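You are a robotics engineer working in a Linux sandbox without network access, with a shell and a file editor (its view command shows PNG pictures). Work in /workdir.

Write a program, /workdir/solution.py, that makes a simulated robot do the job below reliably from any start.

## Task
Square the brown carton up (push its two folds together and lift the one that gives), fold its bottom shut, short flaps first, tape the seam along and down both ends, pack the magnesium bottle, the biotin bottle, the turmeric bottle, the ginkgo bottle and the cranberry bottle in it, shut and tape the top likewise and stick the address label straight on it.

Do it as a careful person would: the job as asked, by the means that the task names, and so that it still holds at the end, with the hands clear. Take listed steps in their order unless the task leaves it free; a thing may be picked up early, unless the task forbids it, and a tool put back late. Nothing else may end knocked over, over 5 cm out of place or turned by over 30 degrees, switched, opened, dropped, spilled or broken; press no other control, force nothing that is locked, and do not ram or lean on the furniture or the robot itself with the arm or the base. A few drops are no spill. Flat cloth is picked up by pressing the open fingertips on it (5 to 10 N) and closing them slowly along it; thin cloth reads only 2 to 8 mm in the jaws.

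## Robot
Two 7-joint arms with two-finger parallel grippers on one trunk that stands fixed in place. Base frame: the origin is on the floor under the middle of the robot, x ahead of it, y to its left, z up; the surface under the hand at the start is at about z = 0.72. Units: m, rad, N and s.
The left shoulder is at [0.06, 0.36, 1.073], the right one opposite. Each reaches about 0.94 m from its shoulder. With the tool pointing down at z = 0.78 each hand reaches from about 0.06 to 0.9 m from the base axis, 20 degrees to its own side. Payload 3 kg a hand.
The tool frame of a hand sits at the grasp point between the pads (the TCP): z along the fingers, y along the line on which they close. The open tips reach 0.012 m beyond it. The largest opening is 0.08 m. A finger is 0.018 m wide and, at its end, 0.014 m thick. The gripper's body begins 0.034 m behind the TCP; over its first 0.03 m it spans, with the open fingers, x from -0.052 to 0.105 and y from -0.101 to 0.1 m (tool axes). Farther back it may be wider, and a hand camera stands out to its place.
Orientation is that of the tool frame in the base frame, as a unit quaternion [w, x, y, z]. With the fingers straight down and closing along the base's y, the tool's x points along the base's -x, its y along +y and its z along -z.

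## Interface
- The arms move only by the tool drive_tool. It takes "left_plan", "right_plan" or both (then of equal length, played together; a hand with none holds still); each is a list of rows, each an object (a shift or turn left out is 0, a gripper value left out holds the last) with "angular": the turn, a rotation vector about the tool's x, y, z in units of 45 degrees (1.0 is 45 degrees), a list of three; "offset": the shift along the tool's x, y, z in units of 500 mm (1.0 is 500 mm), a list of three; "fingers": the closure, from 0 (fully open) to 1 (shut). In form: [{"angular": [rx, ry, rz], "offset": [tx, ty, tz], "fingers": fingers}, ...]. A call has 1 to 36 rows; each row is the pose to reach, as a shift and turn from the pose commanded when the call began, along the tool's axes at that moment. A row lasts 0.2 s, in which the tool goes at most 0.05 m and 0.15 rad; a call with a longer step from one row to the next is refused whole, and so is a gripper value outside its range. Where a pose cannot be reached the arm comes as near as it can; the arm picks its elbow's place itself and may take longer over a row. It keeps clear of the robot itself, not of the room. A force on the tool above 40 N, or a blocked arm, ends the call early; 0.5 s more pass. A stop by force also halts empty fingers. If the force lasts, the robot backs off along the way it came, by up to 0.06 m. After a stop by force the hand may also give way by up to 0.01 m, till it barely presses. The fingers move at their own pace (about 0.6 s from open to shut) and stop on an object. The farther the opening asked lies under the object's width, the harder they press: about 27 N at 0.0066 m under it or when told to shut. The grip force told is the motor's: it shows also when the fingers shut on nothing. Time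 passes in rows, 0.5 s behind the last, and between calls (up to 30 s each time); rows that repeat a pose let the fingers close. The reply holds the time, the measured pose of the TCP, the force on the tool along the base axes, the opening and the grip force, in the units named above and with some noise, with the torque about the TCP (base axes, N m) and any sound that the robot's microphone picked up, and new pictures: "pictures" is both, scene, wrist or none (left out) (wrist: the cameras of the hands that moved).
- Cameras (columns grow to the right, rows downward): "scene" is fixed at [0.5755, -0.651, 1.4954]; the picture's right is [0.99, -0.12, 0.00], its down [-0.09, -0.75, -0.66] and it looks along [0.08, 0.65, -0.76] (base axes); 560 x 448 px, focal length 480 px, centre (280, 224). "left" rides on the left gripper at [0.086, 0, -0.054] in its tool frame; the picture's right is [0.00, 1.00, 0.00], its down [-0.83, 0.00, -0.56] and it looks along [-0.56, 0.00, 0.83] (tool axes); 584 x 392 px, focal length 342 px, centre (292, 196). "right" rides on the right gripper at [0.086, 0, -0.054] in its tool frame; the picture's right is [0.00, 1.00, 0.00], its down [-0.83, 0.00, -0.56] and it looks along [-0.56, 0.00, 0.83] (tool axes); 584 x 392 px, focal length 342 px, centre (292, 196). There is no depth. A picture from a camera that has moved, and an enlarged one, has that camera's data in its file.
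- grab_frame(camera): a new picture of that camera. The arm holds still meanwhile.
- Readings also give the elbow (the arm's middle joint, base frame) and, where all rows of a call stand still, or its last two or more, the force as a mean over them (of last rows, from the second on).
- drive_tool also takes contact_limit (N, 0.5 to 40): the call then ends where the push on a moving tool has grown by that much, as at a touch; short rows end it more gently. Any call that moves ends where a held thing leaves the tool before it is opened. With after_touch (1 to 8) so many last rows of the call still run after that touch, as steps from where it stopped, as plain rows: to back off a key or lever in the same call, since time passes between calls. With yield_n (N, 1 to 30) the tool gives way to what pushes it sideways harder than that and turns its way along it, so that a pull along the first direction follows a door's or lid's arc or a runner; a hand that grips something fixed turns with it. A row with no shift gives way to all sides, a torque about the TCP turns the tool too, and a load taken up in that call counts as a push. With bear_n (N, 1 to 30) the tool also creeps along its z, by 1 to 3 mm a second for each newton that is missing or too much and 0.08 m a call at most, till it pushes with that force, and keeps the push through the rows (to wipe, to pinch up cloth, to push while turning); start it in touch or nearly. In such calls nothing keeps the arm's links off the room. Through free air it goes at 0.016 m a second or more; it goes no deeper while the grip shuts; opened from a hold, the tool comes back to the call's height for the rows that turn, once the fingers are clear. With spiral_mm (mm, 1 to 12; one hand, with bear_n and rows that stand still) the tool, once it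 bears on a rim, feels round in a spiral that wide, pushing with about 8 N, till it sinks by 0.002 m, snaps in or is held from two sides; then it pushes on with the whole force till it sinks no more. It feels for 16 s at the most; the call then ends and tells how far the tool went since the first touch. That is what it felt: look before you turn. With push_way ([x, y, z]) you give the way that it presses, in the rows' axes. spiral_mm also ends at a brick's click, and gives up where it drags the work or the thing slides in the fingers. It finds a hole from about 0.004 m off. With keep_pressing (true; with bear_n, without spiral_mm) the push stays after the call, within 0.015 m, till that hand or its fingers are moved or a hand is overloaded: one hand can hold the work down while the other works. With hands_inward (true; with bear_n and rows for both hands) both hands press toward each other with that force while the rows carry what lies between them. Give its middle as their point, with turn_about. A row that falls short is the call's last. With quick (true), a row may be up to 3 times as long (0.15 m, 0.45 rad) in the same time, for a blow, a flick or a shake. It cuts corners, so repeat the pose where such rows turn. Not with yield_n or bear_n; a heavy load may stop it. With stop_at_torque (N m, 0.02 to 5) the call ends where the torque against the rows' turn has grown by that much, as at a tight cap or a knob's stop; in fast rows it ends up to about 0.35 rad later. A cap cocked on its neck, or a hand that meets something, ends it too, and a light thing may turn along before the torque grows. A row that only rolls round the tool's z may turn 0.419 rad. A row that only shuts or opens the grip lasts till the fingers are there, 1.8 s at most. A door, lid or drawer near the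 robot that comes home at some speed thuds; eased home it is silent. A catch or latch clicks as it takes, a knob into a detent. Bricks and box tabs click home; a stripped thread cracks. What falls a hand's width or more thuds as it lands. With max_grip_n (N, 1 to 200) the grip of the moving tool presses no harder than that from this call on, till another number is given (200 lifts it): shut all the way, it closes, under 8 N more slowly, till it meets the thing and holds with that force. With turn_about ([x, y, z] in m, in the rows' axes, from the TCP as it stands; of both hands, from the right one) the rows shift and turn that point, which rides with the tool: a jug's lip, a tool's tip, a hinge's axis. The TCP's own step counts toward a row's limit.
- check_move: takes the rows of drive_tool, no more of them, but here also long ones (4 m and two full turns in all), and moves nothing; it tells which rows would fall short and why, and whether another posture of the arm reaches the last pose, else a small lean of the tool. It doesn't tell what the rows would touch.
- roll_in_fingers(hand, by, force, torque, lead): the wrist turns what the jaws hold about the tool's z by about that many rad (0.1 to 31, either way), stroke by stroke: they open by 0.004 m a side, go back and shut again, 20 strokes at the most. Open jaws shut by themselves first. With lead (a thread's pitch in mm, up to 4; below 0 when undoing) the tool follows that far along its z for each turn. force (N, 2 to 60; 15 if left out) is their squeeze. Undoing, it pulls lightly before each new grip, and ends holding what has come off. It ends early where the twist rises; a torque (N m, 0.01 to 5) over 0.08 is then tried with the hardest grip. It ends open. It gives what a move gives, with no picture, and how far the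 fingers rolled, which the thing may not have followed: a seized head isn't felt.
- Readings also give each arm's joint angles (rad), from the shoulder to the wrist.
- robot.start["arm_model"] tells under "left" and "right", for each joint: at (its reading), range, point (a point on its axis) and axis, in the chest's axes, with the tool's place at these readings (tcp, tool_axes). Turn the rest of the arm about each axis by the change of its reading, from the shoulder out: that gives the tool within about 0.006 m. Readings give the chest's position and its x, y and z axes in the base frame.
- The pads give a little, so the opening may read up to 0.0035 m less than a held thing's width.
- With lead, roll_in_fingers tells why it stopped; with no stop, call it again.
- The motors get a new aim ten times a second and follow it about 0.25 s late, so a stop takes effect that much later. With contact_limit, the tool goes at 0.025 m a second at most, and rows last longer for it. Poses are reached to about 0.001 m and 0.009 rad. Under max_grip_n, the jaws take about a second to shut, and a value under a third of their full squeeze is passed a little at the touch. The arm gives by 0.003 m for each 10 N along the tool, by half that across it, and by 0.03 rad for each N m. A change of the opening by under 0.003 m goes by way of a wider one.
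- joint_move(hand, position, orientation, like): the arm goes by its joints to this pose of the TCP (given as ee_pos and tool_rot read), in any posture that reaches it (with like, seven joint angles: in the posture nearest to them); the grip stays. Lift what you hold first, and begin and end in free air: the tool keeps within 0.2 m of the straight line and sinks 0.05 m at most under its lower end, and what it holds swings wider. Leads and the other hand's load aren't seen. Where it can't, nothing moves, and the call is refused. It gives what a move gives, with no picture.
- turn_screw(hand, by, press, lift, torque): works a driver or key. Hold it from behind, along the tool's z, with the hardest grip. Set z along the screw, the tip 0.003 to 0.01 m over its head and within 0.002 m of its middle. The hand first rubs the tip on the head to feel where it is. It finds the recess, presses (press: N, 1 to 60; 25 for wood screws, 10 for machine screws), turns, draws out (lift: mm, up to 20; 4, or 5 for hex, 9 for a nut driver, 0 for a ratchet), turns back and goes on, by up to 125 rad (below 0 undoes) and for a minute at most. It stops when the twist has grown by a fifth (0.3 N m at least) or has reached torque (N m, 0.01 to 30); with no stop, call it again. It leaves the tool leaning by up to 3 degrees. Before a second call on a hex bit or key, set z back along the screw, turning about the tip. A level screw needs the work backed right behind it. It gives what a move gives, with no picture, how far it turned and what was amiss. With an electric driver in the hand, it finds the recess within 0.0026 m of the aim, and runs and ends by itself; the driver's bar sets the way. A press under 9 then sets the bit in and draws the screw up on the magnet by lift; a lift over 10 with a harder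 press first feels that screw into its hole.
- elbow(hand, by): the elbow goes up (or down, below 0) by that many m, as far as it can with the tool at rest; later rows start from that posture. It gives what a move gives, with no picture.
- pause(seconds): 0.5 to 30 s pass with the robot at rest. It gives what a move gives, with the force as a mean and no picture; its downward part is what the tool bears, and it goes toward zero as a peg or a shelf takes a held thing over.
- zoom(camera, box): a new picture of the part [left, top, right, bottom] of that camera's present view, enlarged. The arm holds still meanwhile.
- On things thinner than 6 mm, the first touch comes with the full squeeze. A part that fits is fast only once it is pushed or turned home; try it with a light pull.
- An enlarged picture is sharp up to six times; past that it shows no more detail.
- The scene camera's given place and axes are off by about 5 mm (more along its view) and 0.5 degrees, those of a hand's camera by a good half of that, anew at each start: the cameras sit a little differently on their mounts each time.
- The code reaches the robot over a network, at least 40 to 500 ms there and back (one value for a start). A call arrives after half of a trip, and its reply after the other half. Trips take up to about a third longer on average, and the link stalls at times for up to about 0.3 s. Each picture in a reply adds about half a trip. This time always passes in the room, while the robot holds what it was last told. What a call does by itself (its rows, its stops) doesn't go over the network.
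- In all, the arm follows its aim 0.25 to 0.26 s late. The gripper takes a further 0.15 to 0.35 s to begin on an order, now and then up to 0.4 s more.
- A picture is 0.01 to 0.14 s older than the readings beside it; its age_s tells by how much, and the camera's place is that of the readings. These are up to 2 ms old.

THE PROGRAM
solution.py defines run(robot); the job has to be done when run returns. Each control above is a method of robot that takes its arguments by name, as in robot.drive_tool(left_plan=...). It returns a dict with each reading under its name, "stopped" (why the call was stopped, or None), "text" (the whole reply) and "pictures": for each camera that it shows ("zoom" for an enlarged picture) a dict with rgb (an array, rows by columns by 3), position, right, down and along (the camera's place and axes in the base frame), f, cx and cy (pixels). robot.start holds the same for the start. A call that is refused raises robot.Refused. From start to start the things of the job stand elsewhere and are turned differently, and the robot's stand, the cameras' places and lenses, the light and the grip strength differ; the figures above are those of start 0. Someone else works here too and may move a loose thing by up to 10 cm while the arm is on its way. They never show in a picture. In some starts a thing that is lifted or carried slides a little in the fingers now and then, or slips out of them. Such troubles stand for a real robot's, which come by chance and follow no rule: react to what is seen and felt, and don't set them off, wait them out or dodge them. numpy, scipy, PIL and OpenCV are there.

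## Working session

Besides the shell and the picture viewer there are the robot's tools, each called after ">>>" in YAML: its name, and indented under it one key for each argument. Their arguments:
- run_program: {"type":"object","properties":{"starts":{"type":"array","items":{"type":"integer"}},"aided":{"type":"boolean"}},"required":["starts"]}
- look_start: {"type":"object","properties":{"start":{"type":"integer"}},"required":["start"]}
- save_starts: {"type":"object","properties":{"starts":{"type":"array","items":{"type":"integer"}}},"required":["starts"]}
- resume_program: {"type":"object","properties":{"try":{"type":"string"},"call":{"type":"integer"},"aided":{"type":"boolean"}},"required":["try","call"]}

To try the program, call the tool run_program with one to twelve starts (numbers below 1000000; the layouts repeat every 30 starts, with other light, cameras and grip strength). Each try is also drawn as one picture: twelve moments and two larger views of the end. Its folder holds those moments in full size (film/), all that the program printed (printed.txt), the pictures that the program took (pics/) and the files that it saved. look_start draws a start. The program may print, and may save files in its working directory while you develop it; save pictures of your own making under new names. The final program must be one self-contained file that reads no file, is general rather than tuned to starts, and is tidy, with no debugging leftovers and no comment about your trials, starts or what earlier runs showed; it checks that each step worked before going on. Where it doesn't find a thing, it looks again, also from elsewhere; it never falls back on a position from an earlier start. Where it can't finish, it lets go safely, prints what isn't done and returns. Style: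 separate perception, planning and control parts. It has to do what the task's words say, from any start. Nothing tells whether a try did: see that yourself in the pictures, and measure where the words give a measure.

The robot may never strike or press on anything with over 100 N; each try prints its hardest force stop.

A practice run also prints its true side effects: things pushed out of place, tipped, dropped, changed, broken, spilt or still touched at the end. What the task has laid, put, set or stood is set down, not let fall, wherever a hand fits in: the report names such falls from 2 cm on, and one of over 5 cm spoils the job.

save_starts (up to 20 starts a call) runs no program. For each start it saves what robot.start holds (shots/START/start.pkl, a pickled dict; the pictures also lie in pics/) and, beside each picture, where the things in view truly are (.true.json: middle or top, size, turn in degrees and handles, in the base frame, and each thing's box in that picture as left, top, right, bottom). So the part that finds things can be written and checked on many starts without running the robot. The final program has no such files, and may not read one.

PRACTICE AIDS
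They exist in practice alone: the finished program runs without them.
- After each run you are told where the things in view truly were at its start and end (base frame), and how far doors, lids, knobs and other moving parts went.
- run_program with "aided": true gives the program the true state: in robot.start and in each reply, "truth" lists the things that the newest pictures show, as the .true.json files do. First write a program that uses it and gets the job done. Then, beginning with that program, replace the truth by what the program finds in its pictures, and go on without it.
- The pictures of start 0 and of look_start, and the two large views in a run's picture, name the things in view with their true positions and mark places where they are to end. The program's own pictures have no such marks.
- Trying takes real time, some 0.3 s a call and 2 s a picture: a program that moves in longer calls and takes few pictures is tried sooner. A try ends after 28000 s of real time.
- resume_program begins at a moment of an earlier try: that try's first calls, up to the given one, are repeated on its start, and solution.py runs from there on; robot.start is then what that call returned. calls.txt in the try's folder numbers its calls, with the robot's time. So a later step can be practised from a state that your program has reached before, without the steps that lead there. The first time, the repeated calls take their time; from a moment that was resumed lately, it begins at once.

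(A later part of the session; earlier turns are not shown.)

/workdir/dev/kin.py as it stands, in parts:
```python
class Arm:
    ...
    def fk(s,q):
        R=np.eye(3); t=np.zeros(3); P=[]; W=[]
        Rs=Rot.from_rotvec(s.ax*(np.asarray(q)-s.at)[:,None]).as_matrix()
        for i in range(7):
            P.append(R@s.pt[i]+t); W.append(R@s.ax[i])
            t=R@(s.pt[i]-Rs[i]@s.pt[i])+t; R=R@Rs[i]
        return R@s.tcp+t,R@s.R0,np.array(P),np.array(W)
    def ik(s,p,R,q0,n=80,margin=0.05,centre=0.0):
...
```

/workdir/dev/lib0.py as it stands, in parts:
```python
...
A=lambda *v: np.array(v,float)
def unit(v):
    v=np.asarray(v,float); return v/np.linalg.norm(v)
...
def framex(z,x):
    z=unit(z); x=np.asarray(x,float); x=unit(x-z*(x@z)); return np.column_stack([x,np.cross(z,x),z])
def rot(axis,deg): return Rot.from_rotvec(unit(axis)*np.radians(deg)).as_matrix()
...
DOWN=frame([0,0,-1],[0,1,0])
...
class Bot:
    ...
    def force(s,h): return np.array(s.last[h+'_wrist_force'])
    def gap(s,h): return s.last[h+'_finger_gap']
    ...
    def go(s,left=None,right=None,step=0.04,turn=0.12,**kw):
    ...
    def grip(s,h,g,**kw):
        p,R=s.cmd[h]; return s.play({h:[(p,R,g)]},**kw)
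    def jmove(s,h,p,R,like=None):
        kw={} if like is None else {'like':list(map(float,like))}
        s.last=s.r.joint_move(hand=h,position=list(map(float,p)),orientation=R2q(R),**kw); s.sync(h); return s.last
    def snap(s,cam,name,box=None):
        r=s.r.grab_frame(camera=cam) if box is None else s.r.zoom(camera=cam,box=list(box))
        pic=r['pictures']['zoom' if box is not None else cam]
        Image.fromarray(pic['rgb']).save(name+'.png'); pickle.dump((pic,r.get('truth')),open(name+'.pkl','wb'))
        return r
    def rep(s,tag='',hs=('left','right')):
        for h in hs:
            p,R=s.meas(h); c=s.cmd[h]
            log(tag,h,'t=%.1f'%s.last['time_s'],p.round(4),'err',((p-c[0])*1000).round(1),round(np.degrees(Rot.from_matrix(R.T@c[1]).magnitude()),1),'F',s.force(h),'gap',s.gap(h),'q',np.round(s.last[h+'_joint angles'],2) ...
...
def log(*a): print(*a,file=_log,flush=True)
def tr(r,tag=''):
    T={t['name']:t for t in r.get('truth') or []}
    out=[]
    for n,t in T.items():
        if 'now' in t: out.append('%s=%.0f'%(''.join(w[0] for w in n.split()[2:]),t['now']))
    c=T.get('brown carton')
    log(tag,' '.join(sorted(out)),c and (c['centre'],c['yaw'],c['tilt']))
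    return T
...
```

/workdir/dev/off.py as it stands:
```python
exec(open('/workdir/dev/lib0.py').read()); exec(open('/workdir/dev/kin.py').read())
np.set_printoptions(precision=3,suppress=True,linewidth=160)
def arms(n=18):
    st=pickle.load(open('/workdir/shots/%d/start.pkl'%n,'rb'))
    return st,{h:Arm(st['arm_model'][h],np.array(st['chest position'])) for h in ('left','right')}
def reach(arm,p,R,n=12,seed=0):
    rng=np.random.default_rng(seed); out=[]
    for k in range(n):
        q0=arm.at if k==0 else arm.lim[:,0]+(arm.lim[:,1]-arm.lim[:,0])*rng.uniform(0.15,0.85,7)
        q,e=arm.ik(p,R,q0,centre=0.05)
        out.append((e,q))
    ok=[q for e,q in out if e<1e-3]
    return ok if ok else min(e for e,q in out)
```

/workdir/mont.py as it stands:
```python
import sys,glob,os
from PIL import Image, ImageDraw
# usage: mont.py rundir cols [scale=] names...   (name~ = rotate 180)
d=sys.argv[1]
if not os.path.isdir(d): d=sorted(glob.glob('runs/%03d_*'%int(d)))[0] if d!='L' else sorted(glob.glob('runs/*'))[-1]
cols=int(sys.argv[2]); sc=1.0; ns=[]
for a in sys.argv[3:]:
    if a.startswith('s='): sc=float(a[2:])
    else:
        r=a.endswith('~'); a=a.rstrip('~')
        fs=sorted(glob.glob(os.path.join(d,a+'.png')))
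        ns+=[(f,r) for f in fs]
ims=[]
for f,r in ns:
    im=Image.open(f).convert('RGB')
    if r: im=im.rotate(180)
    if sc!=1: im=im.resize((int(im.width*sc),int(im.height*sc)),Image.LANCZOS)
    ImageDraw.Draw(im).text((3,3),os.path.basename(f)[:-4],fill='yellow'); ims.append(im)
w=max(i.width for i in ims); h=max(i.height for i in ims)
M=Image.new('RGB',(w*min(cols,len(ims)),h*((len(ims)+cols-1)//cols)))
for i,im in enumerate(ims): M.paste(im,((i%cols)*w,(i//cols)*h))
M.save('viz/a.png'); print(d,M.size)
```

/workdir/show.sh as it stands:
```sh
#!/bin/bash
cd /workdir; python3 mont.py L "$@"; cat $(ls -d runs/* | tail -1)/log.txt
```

```bash
cd /workdir; ./show.sh 3 s=0.9 s0 s1 s2 | cut -c1-200; tail -1 $(ls -d runs/* | tail -1)/calls.txt
```

```text
runs/029_start18 (504, 403)
in bbf=26 bw=90 fbf=28 lbf=84 ltf=0 lw=90 rbf=84 rw=90 ([0.592, -0.121, 0.851], -92.0, 90)
     [0.5 0.4 0.2] [-0.2  0.5  0.3] 0.0798
press bbf=26 bw=90 fbf=28 lbf=91 lw=90 rbf=91 rtf=-0 rw=90 ([0.592, -0.121, 0.851], -92.0, 90)
     [-1.5  0.1 11.8] [-0.7 -2.2 11. ] 0.0789
closed bbf=26 bw=90 fbf=67 lbf=88 lw=90 rbf=88 rtf=-0 rw=90 ([0.614, -0.121, 0.847], -92.0, 87)
     [ 2.6  1.  20.1] [-2.9 -3.5 25.9] 0.0147
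opened bbf=26 bw=90 fbf=34 lbf=91 lw=90 rbf=91 rtf=-0 rw=90 ([0.612, -0.121, 0.848], -92.0, 89)
     [ 1.6 -0.4  6.6] [ 0.  -0.6  8.9] 0.0794
free bbf=26 fbf=32 lbf=85 ltf=0 lw=90 rbf=84 rtf=-0 rw=90 ([0.612, -0.121, 0.851], -92.0, 90)
     [ 0.4 -0.3  0.3] [-0.1  0.5  0.7] 0.0799
in bbf=26 bw=90 fbf=32 lbf=85 ltf=0 lw=90 rbf=84 rw=90 ([0.612, -0.121, 0.851], -92.0, 90)
     [-0.6 -0.1  0.5] [ 0.2  0.  -0.5] 0.0799
press bbf=26 bw=90 fbf=32 lbf=90 lw=90 rbf=91 rtf=-0 rw=90 ([0.612, -0.121, 0.851], -92.0, 90)
     [ 0.4 -0.1  9.3] [ 2.5 -0.6 11.4] 0.0796
closed bbf=85 bw=90 fbf=32 lbf=91 lw=90 rbf=91 rtf=-0 rw=90 ([0.606, -0.121, 0.851], -92.0, 90)
     [ 1.2 -0.9 13.6] [ 1.1 -0.1 13.9] 0.0076
opened bbf=45 bw=90 fbf=32 lbf=91 ltf=0 lw=90 rbf=92 rw=90 ([0.606, -0.121, 0.851], -92.0, 90)
     [3.3 0.5 9.7] [ 1.  -0.4 10.4] 0.0793
free bbf=42 bw=90 fbf=32 lbf=86 ltf=0 lw=90 rbf=86 rw=90 ([0.608, -0.121, 0.851], -93.0, 90)
     [ 0.5 -0.8  0.4] [-0.2 -0.5  0.1] 0.0799
 bbf=42 bw=90 fbf=32 lbf=86 ltf=0 lw=90 rbf=86 rw=90 ([0.608, -0.121, 0.851], -93.0, 90)
pinch bbf=41 btf=-1 bw=90 fbf=32 lbf=86 ltf=0 lw=90 rbf=86 ([0.609, -0.122, 0.851], -92.0, 90)
     [-0.1 -1.1  1.2] [ 0.1  0.1 -0.7] 0.0032
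SHORT left [70.3 54.8  0.4]
left hand out of reach, approached as far as the arm can: row 11 (row 11: joint 5 at its end (1 is at the shoulder); short by 0.008 m and 0.07 rad)
STOP
96 198.8 s drive_tool
```

View /workdir/viz/a.png

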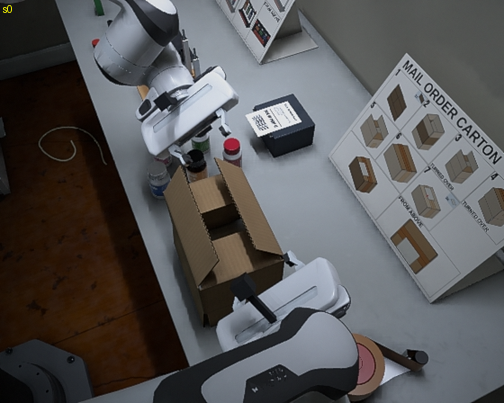

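```bash
cd /workdir; cat > dev/e1.py <<'EOF'
S={'left':1,'right':-1}
def main(b):
    c=A(0.677,-0.1215,0.907); a=Y; e=X
    def hand(h,e,rho,tau=14):
        z=-S[h]*a; r=np.radians(rho); t=np.radians(tau)
        x=Z*np.cos(r)-e*np.sin(r); w=e*np.cos(r)+Z*np.sin(r)
        return framex(z*np.cos(t)-x*np.sin(t),x),w
    def inner(h,e,rho,g,K):
        R,w=hand(h,e,rho); return (K-R@A(-0.009,0,0.012)+(g/2+0.014)*w,R,g)
    def K(h,e,z,d=0.056,r=0.033): return c+e*(0.0768-d)+S[h]*a*(0.1068-r)+Z*z
    def st(tag): tr(b.last,tag); log('    ',b.force('left'),b.force('right'),b.gap('left'))
    zk=-0.009
    b.go(**{h:inner(h,e,30,0.08,K(h,e,zk)) for h in S},step=0.003); st('press')
    b.go(**{h:[inner(h,e,30,g,K(h,e,zk)) for g in np.arange(0.076,0.015,-0.004)] for h in S}); st('closed')
    b.go(**{h:[inner(h,e,30,g,K(h,e,zk)) for g in np.arange(0.02,0.061,0.004)] for h in S}); st('opened')
    b.go(**{h:[inner(h,e,30,0.06,K(h,e,0.008)),inner(h,e,30,0.06,K(h,e,0.008,r=-0.04))] for h in S},step=0.01); st('free')
    T=tr(b.snap('scene','s0')); c[:2]=T['brown carton inside']['top'][:2]; yaw=T['brown carton inside']['yaw']+90; n=rot(Z,yaw)@X
    R0=rot(Z,yaw-90)@DOWN; p0=c-n*0.0785; p0[2]=0.966
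    b.go(left=(A(0.62,0.12,1.08),),right=(A(0.62,-0.36,1.02),))
    b.jmove('left',A(0.55,0.1,1.08),R0,like=[0.46,0.77,0.43,1.27,-0.32,1.17,-0.66])
    b.go(left=[(p0+0.05*Z,R0,0.03),(p0,R0)]); b.grip('left',0.0)
    c2=A(0.655,-0.12,0.907); tot=90+yaw
    b.go(left=[(c+(c2-c)*k+rot(Z,-k*tot)@(p0-c)+0.003*Z*(k<1),rot(Z,-k*tot)@R0) for k in np.linspace(0,1,8)])
    b.grip('left',0.03); b.go(left=[(b.cmd['left'][0]+0.06*Z,),(A(0.58,0.2,1.1),)])
    T=tr(b.snap('scene','s1')); c[:2]=T['brown carton inside']['top'][:2]
    def pose(h,r,a,tau=30):
        s=S[h]; t=np.radians(tau); a=np.radians(a)
        R=framex(A(0,-s*np.cos(t),-np.sin(t)),Z)
        e=c+s*Y*(0.0768-r*np.sin(a)+0.0034*np.cos(a))+Z*(r*np.cos(a)+0.0034*np.sin(a))
        return (e-R@A(-0.009,0,0.012)+s*Y*0.018*max(0,np.sin(t-a)),R,0.07)
    b.jmove('left',A(0.62,0.18,1.1),pose('left',0.06,-15)[1],like=[0.08,0.46,0.17,1.82,1.38,1.12,0.94])
    b.go(**{h:[(pose(h,0.048,-15)[0]+A(0,S[h]*0.04,0.03),pose(h,0.06,-15)[1],0.07),pose(h,0.048,-15 if h=='left' else 10)] for h in S})
    al={'left':[-15,0,12,28,45,60,75,85,95],'right':[10,28,42,52,60,68,77,86,95]}
    for k in range(1,9):
        b.go(**{h:pose(h,0.048,al[h][k]) for h in S},step=0.005); st('long%d'%k)
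        if max(np.linalg.norm(b.force(h)) for h in S)>28 or b.last['stopped']: break
    b.snap('scene','s2')
    b.go(**{h:[pose(h,0.048,k) for k in (75,55,35,15)] for h in S},step=0.01); st('free')
    b.snap('scene','s3')
EOF
cat dev/lib0.py dev/e1.py > solution.py
```

```text
(no output)
```

>>> resume_program:
  try: "runs/026_start18"
  call: 64
  aided: true

```text
start 18: the program ran to its end; ended at 169 s after 21 calls; force stops 2, the hardest at 51 N; side effects: order carton back bottom is still touched; order carton front bottom is still touched; picture: runs/030_start18/film.png
truly, at the start (base frame, m): brown carton middle [0.735, -0.06, 0.722], turned -90.0 degrees; magnesium bottle middle [0.625, 0.125, 0.764], turned -80.0 degrees; brown carton inside top [0.685, -0.06, 0.798], turned -90.0 degrees; biotin bottle middle [0.655, 0.21, 0.758], turned -105.0 degrees; turmeric bottle middle [0.715, 0.125, 0.763], turned -65.0 degrees; ginkgo bottle middle [0.755, 0.21, 0.761], turned -90.0 degrees; cranberry bottle middle [0.805, 0.125, 0.762], turned -98.0 degrees; address label middle [0.93, 0.165, 0.795], turned -90.0 degrees; brown carton back bottom flap middle [0.641, -0.21, 0.731], turned to 0.0 degrees (shut 90.0, open 0.0); brown carton front bottom flap middle [0.641, -0.06, 0.722], turned to 0.0 degrees (shut 90.0, open 0.0); brown carton left bottom flap middle [0.645, -0.03, 0.728], turned to 0.0 degrees (shut 90.0, open 0.0); brown carton back wall middle [0.735, -0.21, 0.731], turned to 178.0 degrees (shut 90.0, open 0.0); brown carton right wall middle [0.735, -0.24, 0.724], turned to 2.0 degrees (shut 90.0, open 0.0); brown carton left wall middle [0.735, -0.03, 0.728], turned to 2.0 degrees (shut 90.0, open 0.0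); display hook middle [0.721, 0.363, 0.755], turned -90.0 degrees; stand post middle [0.815, 0.375, 0.809], turned -90.0 degrees
truly, at the end (base frame, m): brown carton middle [0.662, -0.047, 0.851], turned 179.0 degrees; magnesium bottle middle [0.625, 0.125, 0.764], turned -80.0 degrees; brown carton inside top [0.661, -0.124, 0.901], turned 179.0 degrees; biotin bottle middle [0.655, 0.21, 0.758], turned -105.0 degrees; turmeric bottle middle [0.715, 0.125, 0.763], turned -65.0 degrees; ginkgo bottle middle [0.755, 0.21, 0.761], turned -90.0 degrees; cranberry bottle middle [0.805, 0.125, 0.762], turned -98.0 degrees; address label middle [0.93, 0.165, 0.795], turned -90.0 degrees; brown carton back bottom flap middle [0.656, -0.182, 0.94], turned to 29.7 degrees (shut 90.0, open 0.0); brown carton front bottom flap middle [0.662, -0.052, 0.945], turned to 7.4 degrees (shut 90.0, open 0.0); brown carton left bottom flap middle [0.728, -0.124, 0.909], turned to 81.4 degrees (shut 90.0, open 0.0); brown carton back wall middle [0.656, -0.201, 0.851], turned to 91.7 degrees (shut 90.0, open 0.0); brown carton right bottom flap middle [0.59, -0.124, 0.905], turned to 87.1 degrees (shut 90.0, open 0.0); brown carton left wall middle [0.766, -0.126, 0.851], turned to 88.3 degrees (shut 90.0, open 0.0); brown carton right wall middle [0.552, -0.123, 0.851], turned to 88.3 degrees (shut 90.0, open 0.0); brown carton back top flap middle [0.656, -0.2, 0.758], turned to 1.8 degrees (shut 90.0, open 0.0)
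truly, parts that move: brown carton back bottom flap turns from 90 (shut) to 0 (open) degrees: 0 at the start, -1.8 to 63.8 on the way, 29.7 at the end; brown carton front bottom flap turns from 90 (shut) to 0 (open) degrees: 0 at the start, -1.6 to 7.5 on the way, 7.4 at the end; brown carton left bottom flap turns from 90 (shut) to 0 (open) degrees: 0 at the start, 0 to 92.2 on the way, 81.4 at the end; brown carton back wall turns from 90 (shut) to 0 (open) degrees: 178 at the start, 91.7 to 178 on the way, 91.7 at the end; brown carton right wall turns from 90 (shut) to 0 (open) degrees: 2 at the start, 2 to 88.3 on the way, 88.3 at the end; brown carton left wall turns from 90 (shut) to 0 (open) degrees: 2 at the start, 2 to 88.3 on the way, 88.3 at the end; brown carton right bottom flap turns from 90 (shut) to 0 (open) degrees: 78.4 at the start, 78.4 to 92.3 on the way, 87.1 at the end; brown carton left top flap turns from 90 (shut) to 0 (open) degrees: 0 at the start, 0 to 0 on the way, 0 at the end
```

```bash
cd /workdir; ./show.sh 3 s=0.9 s1 s2 s3 | cut -c1-200; tail -1 $(ls -d runs/* | tail -1)/calls.txt
```

```text
runs/030_start18 (1512, 403)
press bbf=-2 bw=93 fbf=-2 lbf=90 ltf=0 lw=87 rbf=91 rw=87 ([0.601, -0.114, 0.851], -92.0, 90)
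     [ 4.2  4.3 17.1] [-3.3 -2.7 20.7] 0.0787
closed bbf=64 bw=93 fbf=-1 lbf=91 ltf=0 lw=88 rbf=92 rw=88 ([0.596, -0.115, 0.851], -91.0, 90)
     [ 2.8  5.  21.3] [-1.9 -4.4 23.2] 0.0173
opened bbf=31 bw=93 fbf=-1 lbf=92 ltf=0 lw=87 rbf=92 rw=87 ([0.595, -0.115, 0.851], -91.0, 90)
     [ 1.9  4.3 18.6] [-1.9 -2.9 20.1] 0.0589
free bbf=28 bw=92 lbf=80 ltf=0 lw=88 rbf=88 rtf=-0 rw=88 ([0.596, -0.116, 0.851], -90.0, 90)
     [ 0.1 -0.3 -0.9] [ 0.  -0.7  0.5] 0.0598
 bbf=28 bw=92 lbf=80 ltf=0 lw=88 rbf=88 rtf=-0 rw=88 ([0.596, -0.116, 0.851], -90.0, 90)
 bbf=28 btf=0 bw=92 fbf=-0 lbf=80 lw=88 rbf=88 rw=88 ([0.656, -0.042, 0.851], -179.0, 90)
long1 bbf=28 btf=0 bw=92 fbf=1 lbf=80 lw=88 rbf=88 rw=88 ([0.657, -0.038, 0.851], -180.0, 90)
     [0.3 0.3 0.1] [-0.2  0.7  0.4] 0.0702
long2 bbf=29 btf=0 bw=92 fbf=3 lbf=80 lw=88 rbf=88 rw=88 ([0.659, -0.038, 0.852], 180.0, 90)
     [-1.2 15.8  0. ] [ -3.8 -14.9  11.7] 0.0702
TEXT ['stopped in row 4 (right hand): the force on the tool passed its limit at 41 N (the readings are from after the stop); the commande']
long3 bbf=28 btf=1 bw=92 fbf=5 lbf=81 lw=88 rbf=88 rw=88 ([0.661, -0.043, 0.852], 179.0, 90)
     [0.5 2.7 0.8] [ 0.4 -2.3  2.4] 0.0702
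TEXT ['stopped in row 4 (left hand): the force on the tool passed its limit at 51 N (the readings are from after the stop); the commanded']
free bbf=29 btf=2 bw=92 fbf=8 lbf=81 lw=88 rbf=87 rw=88 ([0.662, -0.048, 0.851], 179.0, 90)
     [0.1 3.3 1.1] [-0.8 -3.5  3.8] 0.0702
85 168.3 s grab_frame
```

View /workdir/viz/a.png

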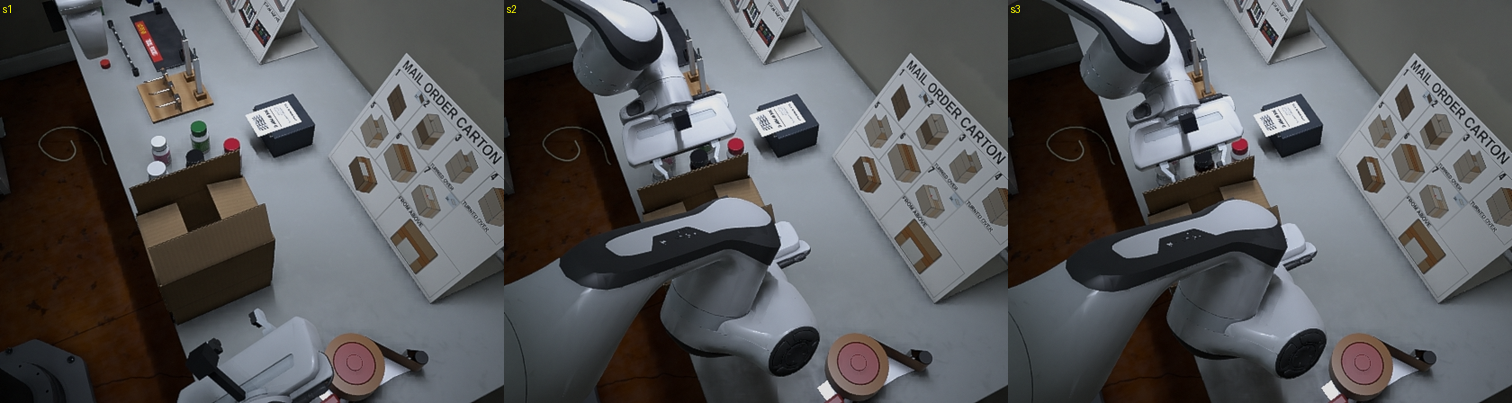

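```bash
cd /workdir; sed -n 90,96p runs/029_start18/calls.txt | tr '\n' ';'; cat > dev/e1.py <<'EOF'
S={'left':1,'right':-1}
def main(b):
    T=tr(b.snap('scene','s0')); c=A(0,0,0.907); c[:2]=T['brown carton inside']['top'][:2]
    a=rot(Z,-3)@Y; n=rot(Z,-3)@X
    def hand(h,e,rho,tau=14):
        z=-S[h]*a; r=np.radians(rho); t=np.radians(tau)
        x=Z*np.cos(r)-e*np.sin(r); w=e*np.cos(r)+Z*np.sin(r)
        return framex(z*np.cos(t)-x*np.sin(t),x),w
    def inner(h,e,rho,g,K):
        R,w=hand(h,e,rho); return (K-R@A(-0.009,0,0.012)+(g/2+0.014)*w,R,g)
    def K(h,e,z,d=0.078,r=0.033): return c+e*(0.0768-d)+S[h]*a*(0.1068-r)+Z*z
    def st(tag): tr(b.last,tag); log('    ',b.force('left'),b.force('right'),b.gap('left'))
    e=-n
    b.go(**{h:[inner(h,e,30,0.08,K(h,e,0.01,r=-0.03)),inner(h,e,30,0.08,K(h,e,0.01))] for h in S},step=0.02); st('in')
    zk=-0.009
    b.go(**{h:inner(h,e,30,0.08,K(h,e,zk)) for h in S},step=0.003); st('press')
    for lo,hi in((0.076,0.05),(0.048,0.03),(0.028,0.018),(0.016,0.007)):
        b.go(**{h:[inner(h,e,30,g,K(h,e,zk)) for g in np.arange(lo,hi,-0.004)] for h in S}); st('closed')
    b.go(**{h:[inner(h,e,30,g,K(h,e,zk)) for g in np.arange(0.012,0.081,0.004)] for h in S}); st('opened')
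    b.go(**{h:[inner(h,e,30,0.08,K(h,e,0.01)),inner(h,e,30,0.08,K(h,e,0.01,r=-0.03))] for h in S},step=0.01); st('free')
    T=tr(b.snap('scene','s0')); c[:2]=T['brown carton inside']['top'][:2]
    def flat(h,z,r=0.033):
        R,w=hand(h,n,0); return (c+S[h]*a*(0.1068-r)+Z*z-R@A(-0.009,0,0.012),R,0.08)
    b.go(**{h:[flat(h,0.06,-0.03),flat(h,0.06)] for h in S},step=0.02)
    for z in (0.045,0.035,0.025,0.015,0.005,-0.003):
        b.go(**{h:flat(h,z) for h in S},step=0.004); st('z%.3f'%z)
        if max(np.linalg.norm(b.force(h)) for h in S)>25 or b.last['stopped']: break
    b.snap('scene','s2')
EOF
cat dev/lib0.py dev/e1.py > solution.py
```

```text
90 187.6 s drive_tool;91 190.2 s drive_tool;92 190.5 s grab_frame;93 192.6 s drive_tool;94 194.3 s drive_tool;95 195.7 s drive_tool;96 198.8 s drive_tool;
```

>>> resume_program:
  try: "runs/029_start18"
  call: 92
  aided: true

```text
start 18: the program ran to its end; ended at 222 s after 18 calls; force stops 0; side effects: order carton back bottom is still touched; order carton front bottom is still touched; picture: runs/031_start18/film.png
truly, at the start (base frame, m): brown carton middle [0.735, -0.06, 0.722], turned -90.0 degrees; magnesium bottle middle [0.625, 0.125, 0.764], turned -80.0 degrees; brown carton inside top [0.685, -0.06, 0.798], turned -90.0 degrees; biotin bottle middle [0.655, 0.21, 0.758], turned -105.0 degrees; turmeric bottle middle [0.715, 0.125, 0.763], turned -65.0 degrees; ginkgo bottle middle [0.755, 0.21, 0.761], turned -90.0 degrees; cranberry bottle middle [0.805, 0.125, 0.762], turned -98.0 degrees; address label middle [0.93, 0.165, 0.795], turned -90.0 degrees; brown carton back bottom flap middle [0.641, -0.21, 0.731], turned to 0.0 degrees (shut 90.0, open 0.0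); brown carton front bottom flap middle [0.641, -0.06, 0.722], turned to 0.0 degrees (shut 90.0, open 0.0); brown carton left bottom flap middle [0.645, -0.03, 0.728], turned to 0.0 degrees (shut 90.0, open 0.0); brown carton back wall middle [0.735, -0.21, 0.731], turned to 178.0 degrees (shut 90.0, open 0.0); brown carton right wall middle [0.735, -0.24, 0.724], turned to 2.0 degrees (shut 90.0, open 0.0); brown carton left wall middle [0.735, -0.03, 0.728], turned to 2.0 degrees (shut 90.0, open 0.0); display hook middle [0.721, 0.363, 0.755], turned -90.0 degrees; stand post middle [0.815, 0.375, 0.809], turned -90.0 degrees
truly, at the end (base frame, m): brown carton middle [0.627, -0.121, 0.851], turned -93.0 degrees; magnesium bottle middle [0.625, 0.125, 0.764], turned -80.0 degrees; brown carton inside top [0.703, -0.125, 0.901], turned -93.0 degrees; biotin bottle middle [0.655, 0.21, 0.758], turned -105.0 degrees; turmeric bottle middle [0.715, 0.125, 0.763], turned -65.0 degrees; ginkgo bottle middle [0.755, 0.21, 0.761], turned -90.0 degrees; cranberry bottle middle [0.805, 0.125, 0.762], turned -98.0 degrees; address label middle [0.93, 0.165, 0.795], turned -90.0 degrees; brown carton left bottom flap middle [0.707, -0.057, 0.903], turned to 89.8 degrees (shut 90.0, open 0.0); brown carton right bottom flap middle [0.699, -0.194, 0.903], turned to 89.8 degrees (shut 90.0, open 0.0); brown carton right wall middle [0.698, -0.232, 0.851], turned to 89.9 degrees (shut 90.0, open 0.0); brown carton left wall middle [0.709, -0.019, 0.851], turned to 89.9 degrees (shut 90.0, open 0.0); brown carton front bottom flap middle [0.664, -0.123, 0.906], turned to 90.1 degrees (shut 90.0, open 0.0); brown carton back bottom flap middle [0.742, -0.127, 0.907], turned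 to 90.1 degrees (shut 90.0, open 0.0); brown carton back wall middle [0.78, -0.13, 0.851], turned to 90.1 degrees (shut 90.0, open 0.0); brown carton right top flap middle [0.698, -0.232, 0.761], turned to -0.1 degrees (shut 90.0, open 0.0)
truly, parts that move: brown carton back bottom flap turns from 90 (shut) to 0 (open) degrees: 0 at the start, 0 to 90.1 on the way, 90.1 at the end; brown carton front bottom flap turns from 90 (shut) to 0 (open) degrees: 0 at the start, 0 to 90.1 on the way, 90.1 at the end; brown carton left bottom flap turns from 90 (shut) to 0 (open) degrees: 0 at the start, 0 to 91.1 on the way, 89.8 at the end; brown carton back wall turns from 90 (shut) to 0 (open) degrees: 178 at the start, 89.9 to 178 on the way, 90.1 at the end; brown carton right wall turns from 90 (shut) to 0 (open) degrees: 2 at the start, 2 to 90.1 on the way, 89.9 at the end; brown carton left wall turns from 90 (shut) to 0 (open) degrees: 2 at the start, 2 to 90.1 on the way, 89.9 at the end; brown carton right bottom flap turns from 90 (shut) to 0 (open) degrees: 83.9 at the start, 83.9 to 91.7 on the way, 89.8 at the end; brown carton right top flap turns from 90 (shut) to 0 (open) degrees: -0 at the start, -0.2 to -0 on the way, -0.1 at the end
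```

```bash
cd /workdir; ./show.sh 3 s=0.9 s2 | cut -c1-200; tail -1 $(ls -d runs/* | tail -1)/calls.txt
```

```text
runs/031_start18 (504, 403)
 bbf=42 bw=90 fbf=32 lbf=86 ltf=0 lw=90 rbf=86 rw=90 ([0.608, -0.121, 0.851], -93.0, 90)
in bbf=42 bw=90 fbf=32 lbf=86 lw=90 rbf=86 rtf=-0 rw=90 ([0.608, -0.121, 0.851], -93.0, 90)
     [0.5 0.6 0.5] [ 0.   0.7 -0.2] 0.0798
press bbf=42 bw=90 fbf=32 lbf=90 lw=90 rbf=91 rtf=-0 rw=90 ([0.608, -0.121, 0.851], -92.0, 90)
     [ 0.8 -1.   9.9] [-0.4 -0.3 11.7] 0.0795
closed bbf=42 bw=90 fbf=38 lbf=91 ltf=0 lw=90 rbf=91 rw=90 ([0.61, -0.121, 0.851], -92.0, 90)
     [-1.3  0.3 12.2] [1.  1.  9.3] 0.0519
closed bbf=42 bw=90 fbf=62 lbf=90 lw=90 rbf=91 rtf=-0 rw=90 ([0.613, -0.121, 0.85], -92.0, 90)
     [-1.3  1.9 10.3] [ 1.1 -0.4 12.5] 0.032
closed bbf=42 bw=90 fbf=70 lbf=90 lw=90 rbf=90 rtf=-0 rw=90 ([0.618, -0.121, 0.849], -93.0, 89)
     [ 0.5  0.3 10.9] [-1.2 -2.  11.4] 0.0213
closed bbf=42 bw=90 fbf=69 lbf=88 lw=90 rbf=88 rtf=-0 rw=90 ([0.624, -0.121, 0.847], -93.0, 88)
     [-4.8  4.4 18.5] [-4.9 -4.7 22.4] 0.0166
opened bbf=42 bw=90 fbf=37 lbf=90 lw=90 rbf=91 rtf=-0 rw=90 ([0.626, -0.121, 0.848], -93.0, 89)
     [-0.8  0.5  8.6] [0.  0.7 9. ] 0.0796
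free bbf=41 fbf=37 lbf=86 ltf=0 lw=90 rbf=86 rtf=-0 rw=90 ([0.625, -0.121, 0.851], -93.0, 90)
     [-0.4 -0.7 -0.9] [ 0.1 -0.4  0. ] 0.08
 bbf=41 fbf=37 lbf=86 ltf=0 lw=90 rbf=86 rtf=-0 rw=90 ([0.625, -0.121, 0.851], -93.0, 90)
z0.045 bbf=42 bw=90 fbf=41 lbf=86 ltf=0 lw=90 rbf=86 rw=90 ([0.626, -0.121, 0.851], -93.0, 90)
     [ 0.9 -0.7  0.9] [ 0.1 -1.1  0. ] 0.0801
z0.035 bbf=48 bw=90 fbf=48 lbf=87 lw=90 rbf=87 rtf=-0 rw=90 ([0.626, -0.121, 0.851], -93.0, 90)
     [-1.   0.9  3.1] [-0.3  1.5  1.2] 0.0801
z0.025 bbf=58 bw=90 fbf=57 lbf=88 ltf=0 lw=90 rbf=88 rw=90 ([0.626, -0.121, 0.851], -93.0, 90)
     [-0.5  0.1  4.6] [-0.2  0.1  2.6] 0.0801
z0.015 bbf=68 bw=90 fbf=67 lbf=88 lw=90 rbf=88 rtf=-0 rw=90 ([0.627, -0.121, 0.851], -93.0, 90)
     [ 2.2 -0.5  7. ] [-0.1 -0.1  4.1] 0.0801
z0.005 bbf=81 bw=90 fbf=80 lbf=89 lw=90 rbf=89 rtf=-0 rw=90 ([0.627, -0.121, 0.851], -93.0, 90)
     [-0.2  0.   7.5] [-1.   0.7  6. ] 0.0801
z-0.003 bbf=90 bw=90 fbf=90 lbf=90 lw=90 rbf=90 rtf=-0 rw=90 ([0.627, -0.121, 0.851], -93.0, 90)
     [-1.3  1.7 11.2] [-0.1 -1.4  9.6] 0.0797
110 222.1 s grab_frame
```

```bash
cd /workdir; ls runs/010_start18/*.png runs/011_start18/*.png runs/012_start18/*.png; python3 mont.py 5 2 gun1 gun2 gun3
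```

```text
runs/010_start18/film.png
runs/010_start18/g0.png
runs/010_start18/g1.png
runs/010_start18/g1z.png
runs/010_start18/g2z.png
runs/010_start18/g3.png
runs/010_start18/g4.png
runs/011_start18/film.png
runs/011_start18/t0.png
runs/011_start18/t1.png
runs/011_start18/t2.png
runs/011_start18/t3.png
runs/012_start18/film.png
runs/012_start18/t0.png
runs/012_start18/t1.png
runs/012_start18/t2.png
runs/012_start18/t3.png
runs/005_start18 (1168, 784)
```

View /workdir/viz/a.png

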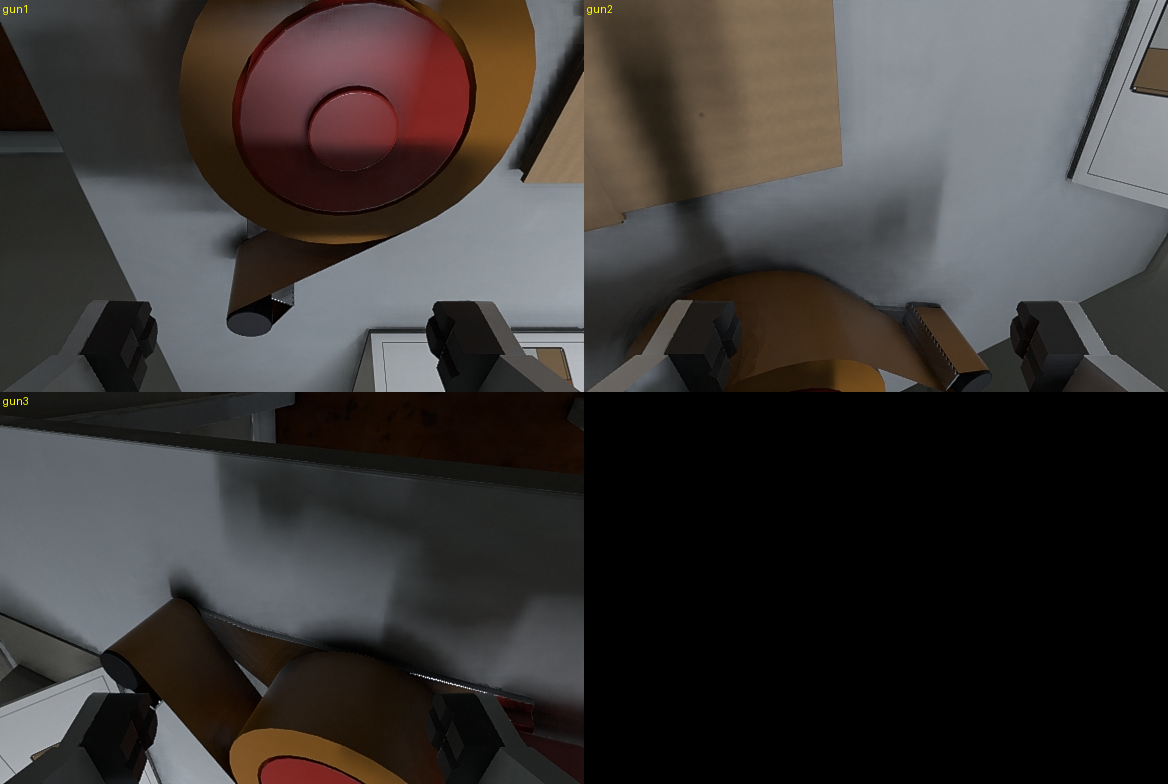

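```bash
cd /workdir; cat >> dev/off.py <<'EOF'
def track(arm,poses,q0,centre=0.02):
    q=np.array(q0); Q=[]
    for p,R in poses:
        q,e=arm.ik(p,R,q,n=30,centre=centre); Q.append(q)
        if e>2e-3: return None
    return np.array(Q)
def options(arm,poses,n=16):
    ok=reach(arm,*poses[0],n=n)
    if not isinstance(ok,list): print('  first pose short',round(ok,3)); return
    seen=[]
    for q in ok:
        if any(np.abs(q-s).max()<0.5 for s in seen): continue
        seen.append(q); Q=track(arm,poses,q)
        if Q is None: print('  fail',q.round(2)); continue
        m=np.minimum(Q-arm.lim[:,0],arm.lim[:,1]-Q).min(0)
        print('  ok',q.round(2),'->',Q[-1].round(2),'margin %.2f j%d'%(m.min(),m.argmin()+1),'elbow',arm.fk(q)[2][3].round(2))
ROLLER=A(-0.187,-0.034,0.003)
def gunpose(Pr,s,gam):
    g=np.radians(gam); u=-Z*np.cos(g)-s*np.sin(g); v=s*np.cos(g)-Z*np.sin(g)
    R=np.column_stack([-u,-v,np.cross(u,v)]); return Pr-R@ROLLER,R
EOF
python3 - <<'EOF'
exec(open('dev/off.py').read())
st,AR=arms(18)
for s,c in ((Y,A(0.69,-0.125,0)),(-X,A(0.655,-0.125,0)),(unit(A(-1,1,0)),A(0.665,-0.125,0))):
  for top in (0.909,0.838):
    W=[(-0.122,-0.055,5),(-0.122,0,5),(-0.11,0.012,10),(-0.05,0.012,25),(0,0.012,35),(0.05,0.012,45),(0.11,0.012,55),(0.122,0,65),(0.122,-0.055,70),(0.122,-0.055,88)]
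    print(s,top); options(AR['right'],[gunpose(c+s*a+Z*(top+z),s,g) for a,z,g in W])
EOF
```

```text
[0. 1. 0.] 0.909
  first pose short 0.019
[0. 1. 0.] 0.838
  fail [ 1.42  0.78 -1.19  2.29 -2.78  0.87  0.41]
[-1. -0. -0.] 0.909
  ok [-0.11  0.85  0.23  1.29  1.45  1.44  0.93] -> [-0.28  0.28  0.35  2.78  1.62  1.47 -1.45] margin 0.20 j4 elbow [ 0.35 -0.37  1.22]
  ok [-0.43  0.99  0.75  1.31  1.07  1.21  0.99] -> [-0.99  0.51  1.    2.78  1.48  1.15 -1.44] margin 0.20 j4 elbow [ 0.35 -0.43  1.2 ]
  ok [ 0.23  0.86 -0.3   1.29  1.78  1.66  0.94] -> [ 0.33  0.27 -0.23  2.79  1.69  1.62 -1.44] margin 0.21 j4 elbow [ 0.35 -0.32  1.22]
[-1. -0. -0.] 0.838
  ok [-0.12  0.98  0.25  1.25  1.42  1.43  0.85] -> [-0.31  0.59  0.34  2.65  1.56  1.38 -1.6 ] margin 0.26 j4 elbow [ 0.37 -0.38  1.18]
  ok [ 0.22  0.98 -0.29  1.25  1.8   1.67  0.86] -> [ 0.28  0.56 -0.17  2.66  1.7   1.67 -1.59] margin 0.26 j4 elbow [ 0.36 -0.32  1.18]
[-0.707  0.707  0.   ] 0.909
  fail [-0.13  0.39  0.19  1.98  2.2   0.99  0.46]
  fail [-0.71  0.56  0.86  1.95  2.07  0.76  0.31]
  fail [-0.98  1.63  1.4   1.63 -2.27 -0.21 -2.6 ]
  fail [ 2.15 -1.64 -1.76  1.7  -2.01 -0.19 -2.89]
  fail [-0.96  1.63  1.48  1.54 -2.79 -0.22 -2.07]
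  fail [-0.88  1.26  1.08  1.79 -1.37 -0.53 -3.2 ]
[-0.707  0.707  0.   ] 0.838
  fail [-0.22  0.54  0.27  1.96  2.21  1.03  0.33]
  fail [-0.66  0.7   0.79  1.92  2.07  0.8   0.19]
```

```bash
cd /workdir; sed -n 65,70p runs/030_start18/calls.txt | tr '\n' ';'; python3 - <<'EOF'
s=open('dev/lib0.py').read()
s+='''
S={'left':1,'right':-1}
ROLLER=A(-0.187,-0.034,0.003)
def gunpose(Pr,s,gam):
    g=np.radians(gam); u=-Z*np.cos(g)-s*np.sin(g); v=s*np.cos(g)-Z*np.sin(g)
    R=np.column_stack([-u,-v,np.cross(u,v)]); return Pr-R@ROLLER,R
def st(b,tag):
    T={t['name']:t for t in b.last.get('truth') or []}
    out=['%s=%.0f'%(''.join(w[0] for w in n.split()[2:]),t['now']) for n,t in T.items() if 'now' in t and abs(t['now'])>0.9]
    c=T.get('brown carton inside'); k=T.get('brown carton')
    log(tag,' '.join(sorted(out)),c and (c['top'],c['yaw']),k and k['tilt'],'L',b.force('left'),'R',b.force('right'))
    return T
'''
open('dev/lib0.py','w').write(s)
EOF
cat > dev/e1.py <<'EOF'
def main(b):
    T=tr(b.snap('scene','s0')); c=A(0,0,0.907); c[:2]=T['brown carton inside']['top'][:2]; a=Y; e=X
    def hand(h,e,rho,tau=14):
        z=-S[h]*a; r=np.radians(rho); t=np.radians(tau)
        x=Z*np.cos(r)-e*np.sin(r); w=e*np.cos(r)+Z*np.sin(r)
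        return framex(z*np.cos(t)-x*np.sin(t),x),w
    def inner(h,e,rho,g,K):
        R,w=hand(h,e,rho); return (K-R@A(-0.009,0,0.012)+(g/2+0.014)*w,R,g)
    def K(h,e,z,d=0.078,r=0.033): return c+e*(0.0768-d)+S[h]*a*(0.1068-r)+Z*z
    zk=-0.012
    b.go(**{h:[inner(h,e,30,0.08,K(h,e,0.012,r=-0.03)),inner(h,e,30,0.08,K(h,e,0.012))] for h in S},step=0.02)
    b.go(**{h:inner(h,e,30,0.08,K(h,e,zk)) for h in S},step=0.003); st(b,'press')
    b.go(**{h:[inner(h,e,30,g,K(h,e,zk)) for g in np.arange(0.076,0.007,-0.004)] for h in S}); st(b,'closed')
    b.go(**{h:[inner(h,e,30,g,K(h,e,zk)) for g in np.arange(0.012,0.061,0.004)] for h in S})
    b.go(**{h:[inner(h,e,30,0.06,K(h,e,0.008)),inner(h,e,30,0.06,K(h,e,0.008,r=-0.04))] for h in S},step=0.01); T=st(b,'free')
    c[:2]=T['brown carton inside']['top'][:2]; yaw=T['brown carton inside']['yaw']+90; n=rot(Z,yaw)@X
    R0=rot(Z,yaw-90)@DOWN; p0=c-n*0.0785; p0[2]=0.966
    b.go(left=(A(0.62,0.12,1.08),),right=(A(0.62,-0.36,1.02),))
    b.jmove('left',A(0.55,0.1,1.08),R0,like=[0.46,0.77,0.43,1.27,-0.32,1.17,-0.66])
    b.go(left=[(p0+0.05*Z,R0,0.03),(p0,R0)]); b.grip('left',0.0)
    c2=A(0.655,-0.12,0.907); tot=90+yaw
    b.go(left=[(c+(c2-c)*k+rot(Z,-k*tot)@(p0-c)+0.003*Z*(k<1),rot(Z,-k*tot)@R0) for k in np.linspace(0,1,8)])
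    b.grip('left',0.03); b.go(left=[(b.cmd['left'][0]+0.06*Z,),(A(0.58,0.2,1.1),)])
    T=tr(b.snap('scene','s1')); c[:2]=T['brown carton inside']['top'][:2]
    def pose(h,r,a,tau=30):
        s=S[h]; t=np.radians(tau); a=np.radians(a)
        R=framex(A(0,-s*np.cos(t),-np.sin(t)),Z)
        e=c+s*Y*(0.0768-r*np.sin(a)+0.0034*np.cos(a))+Z*(r*np.cos(a)+0.0034*np.sin(a))
        return (e-R@A(-0.009,0,0.012)+s*Y*0.018*max(0,np.sin(t-a)),R,0.07)
    b.jmove('left',A(0.62,0.18,1.1),pose('left',0.06,-15)[1],like=[0.08,0.46,0.17,1.82,1.38,1.12,0.94])
    b.go(**{h:[(pose(h,0.048,-15)[0]+A(0,S[h]*0.04,0.03),pose(h,0.06,-15)[1],0.07),pose(h,0.048,-15 if h=='left' else 20)] for h in S})
    al={'left':[-15,0,12,28,45,60,75,85,95],'right':[20,42,55,63,70,76,82,88,95]}
    for k in range(1,9):
        b.go(**{h:pose(h,0.048,al[h][k]) for h in S},step=0.005); st(b,'long%d'%k)
        if max(np.linalg.norm(b.force(h)) for h in S)>28 or b.last['stopped']: return
    b.go(**{h:[pose(h,0.048,k) for k in (75,55,35,15)] for h in S},step=0.01); T=st(b,'free')
    c[:2]=T['brown carton inside']['top'][:2]
    b.go(left=(A(0.6,0.15,1.08),),right=(A(0.62,-0.36,1.05),))
    R=rot(Y,-40)@DOWN
    tip=lambda z:(c+A(-0.02,0,z)-R@A(0.009,0,0.012),R,0.08)
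    b.jmove('left',A(0.55,0.05,1.08),R,like=[0.5,0.5,0.2,1.7,-0.5,0.8,0.5])
    b.go(left=[tip(0.09),tip(0.06)]); b.rep('',['left'])
    for z in (0.04,0.025,0.012,0.003,-0.002,-0.005):
        b.go(left=tip(z),step=0.006); st(b,'z%.3f'%z)
    b.snap('scene','s2')
EOF
cat dev/lib0.py dev/e1.py > solution.py
```

```text
65 123.9 s drive_tool;66 127.8 s drive_tool;67 130.9 s drive_tool;68 133.7 s drive_tool;69 133.9 s grab_frame;70 136.1 s drive_tool;
```

>>> resume_program:
  try: "runs/030_start18"
  call: 69
  aided: true

```text
start 18: the program ran to its end; ended at 182 s after 19 calls; force stops 1, the hardest at 41 N; side effects: order carton back bottom is still touched; order carton front bottom is still touched; picture: runs/032_start18/film.png
truly, at the start (base frame, m): brown carton middle [0.735, -0.06, 0.722], turned -90.0 degrees; magnesium bottle middle [0.625, 0.125, 0.764], turned -80.0 degrees; brown carton inside top [0.685, -0.06, 0.798], turned -90.0 degrees; biotin bottle middle [0.655, 0.21, 0.758], turned -105.0 degrees; turmeric bottle middle [0.715, 0.125, 0.763], turned -65.0 degrees; ginkgo bottle middle [0.755, 0.21, 0.761], turned -90.0 degrees; cranberry bottle middle [0.805, 0.125, 0.762], turned -98.0 degrees; address label middle [0.93, 0.165, 0.795], turned -90.0 degrees; brown carton back bottom flap middle [0.641, -0.21, 0.731], turned to 0.0 degrees (shut 90.0, open 0.0); brown carton front bottom flap middle [0.641, -0.06, 0.722], turned to 0.0 degrees (shut 90.0, open 0.0); brown carton left bottom flap middle [0.645, -0.03, 0.728], turned to 0.0 degrees (shut 90.0, open 0.0); brown carton back wall middle [0.735, -0.21, 0.731], turned to 178.0 degrees (shut 90.0, open 0.0); brown carton right wall middle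 [0.735, -0.24, 0.724], turned to 2.0 degrees (shut 90.0, open 0.0); brown carton left wall middle [0.735, -0.03, 0.728], turned to 2.0 degrees (shut 90.0, open 0.0); display hook middle [0.721, 0.363, 0.755], turned -90.0 degrees; stand post middle [0.815, 0.375, 0.809], turned -90.0 degrees
truly, at the end (base frame, m): brown carton middle [0.658, -0.044, 0.851], turned 180.0 degrees; magnesium bottle middle [0.625, 0.125, 0.764], turned -80.0 degrees; brown carton inside top [0.657, -0.121, 0.901], turned 180.0 degrees; biotin bottle middle [0.655, 0.21, 0.758], turned -105.0 degrees; turmeric bottle middle [0.715, 0.125, 0.763], turned -65.0 degrees; ginkgo bottle middle [0.755, 0.21, 0.761], turned -90.0 degrees; cranberry bottle middle [0.805, 0.125, 0.762], turned -98.0 degrees; address label middle [0.93, 0.165, 0.795], turned -90.0 degrees; brown carton back bottom flap middle [0.653, -0.173, 0.936], turned to 41.3 degrees (shut 90.0, open 0.0); brown carton front bottom flap middle [0.658, -0.05, 0.945], turned to 9.5 degrees (shut 90.0, open 0.0); brown carton left bottom flap middle [0.724, -0.12, 0.907], turned to 84.2 degrees (shut 90.0, open 0.0); brown carton right bottom flap middle [0.587, -0.121, 0.905], turned to 87.9 degrees (shut 90.0, open 0.0); brown carton back wall middle [0.652, -0.198, 0.851], turned to 91.7 degrees (shut 90.0, open 0.0); brown carton left wall middle [0.762, -0.122, 0.851], turned to 88.3 degrees (shut 90.0, open 0.0); brown carton right wall middle [0.548, -0.12, 0.851], turned to 88.3 degrees (shut 90.0, open 0.0); brown carton back top flap middle [0.652, -0.196, 0.758], turned to 3.2 degrees (shut 90.0, open 0.0)
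truly, parts that move: brown carton back bottom flap turns from 90 (shut) to 0 (open) degrees: 0 at the start, -1.8 to 72.6 on the way, 41.3 at the end; brown carton front bottom flap turns from 90 (shut) to 0 (open) degrees: 0 at the start, -1.6 to 9.6 on the way, 9.5 at the end; brown carton left bottom flap turns from 90 (shut) to 0 (open) degrees: 0 at the start, 0 to 92.2 on the way, 84.2 at the end; brown carton back wall turns from 90 (shut) to 0 (open) degrees: 178 at the start, 91.7 to 178 on the way, 91.7 at the end; brown carton right wall turns from 90 (shut) to 0 (open) degrees: 2 at the start, 2 to 88.3 on the way, 88.3 at the end; brown carton left wall turns from 90 (shut) to 0 (open) degrees: 2 at the start, 2 to 88.3 on the way, 88.3 at the end; brown carton right bottom flap turns from 90 (shut) to 0 (open) degrees: 78.4 at the start, 78.4 to 92.3 on the way, 87.9 at the end; brown carton left top flap turns from 90 (shut) to 0 (open) degrees: 0 at the start, 0 to 0 on the way, 0 at the end
```

```bash
cd /workdir; ./show.sh 3 s=0.9 s1 s2 | cut -c1-200; tail -1 $(ls -d runs/* | tail -1)/calls.txt
```

```text
runs/032_start18 (504, 403)
 bbf=28 bw=92 lbf=80 ltf=0 lw=88 rbf=88 rtf=-0 rw=88 ([0.596, -0.116, 0.851], -90.0, 90)
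press bbf=28 bw=92 fbf=-1 lbf=91 lw=88 rbf=91 rw=88 ([0.673, -0.117, 0.901], -90.0) 90 L [-0.9  0.4 16.1] R [ 0.6 -0.3 16.3]
closed bbf=73 bw=92 fbf=-1 lbf=89 lw=88 rbf=90 rw=88 ([0.666, -0.117, 0.9], -90.0) 90 L [ 0.8  2.  23.5] R [-1.1 -1.3 29.1]
free bbf=35 bw=93 fbf=-1 lbf=82 lw=87 rbf=88 rw=87 ([0.669, -0.116, 0.901], -89.0) 90 L [-0.1 -0.2  0.2] R [0.1 0.5 0.6]
 bbf=34 btf=-0 bw=93 fbf=-0 lbf=82 lw=87 rbf=88 rw=87 ([0.655, -0.041, 0.851], -179.0, 90)
long1 bbf=35 bw=93 lbf=82 lw=87 rbf=88 rw=87 ([0.657, -0.115, 0.901], -180.0) 90 L [0.3 2.  0.7] R [-1.6 -3.   5.6]
long2 bbf=36 bw=92 fbf=5 lbf=82 lw=88 rbf=88 rw=88 ([0.657, -0.116, 0.901], 180.0) 90 L [-3.2 16.5  1.6] R [ -3.1 -15.3  19.5]
TEXT ['stopped in row 4 (right hand): the force on the tool passed its limit at 41 N (the readings are from after the stop); the commande']
long3 bbf=41 btf=3 bw=92 fbf=10 lbf=84 lw=88 rbf=88 rw=88 ([0.657, -0.121, 0.901], 180.0) 90 L [0.3 2.6 1.7] R [ 0.2 -2.9  0.5]
88 181.5 s drive_tool
```

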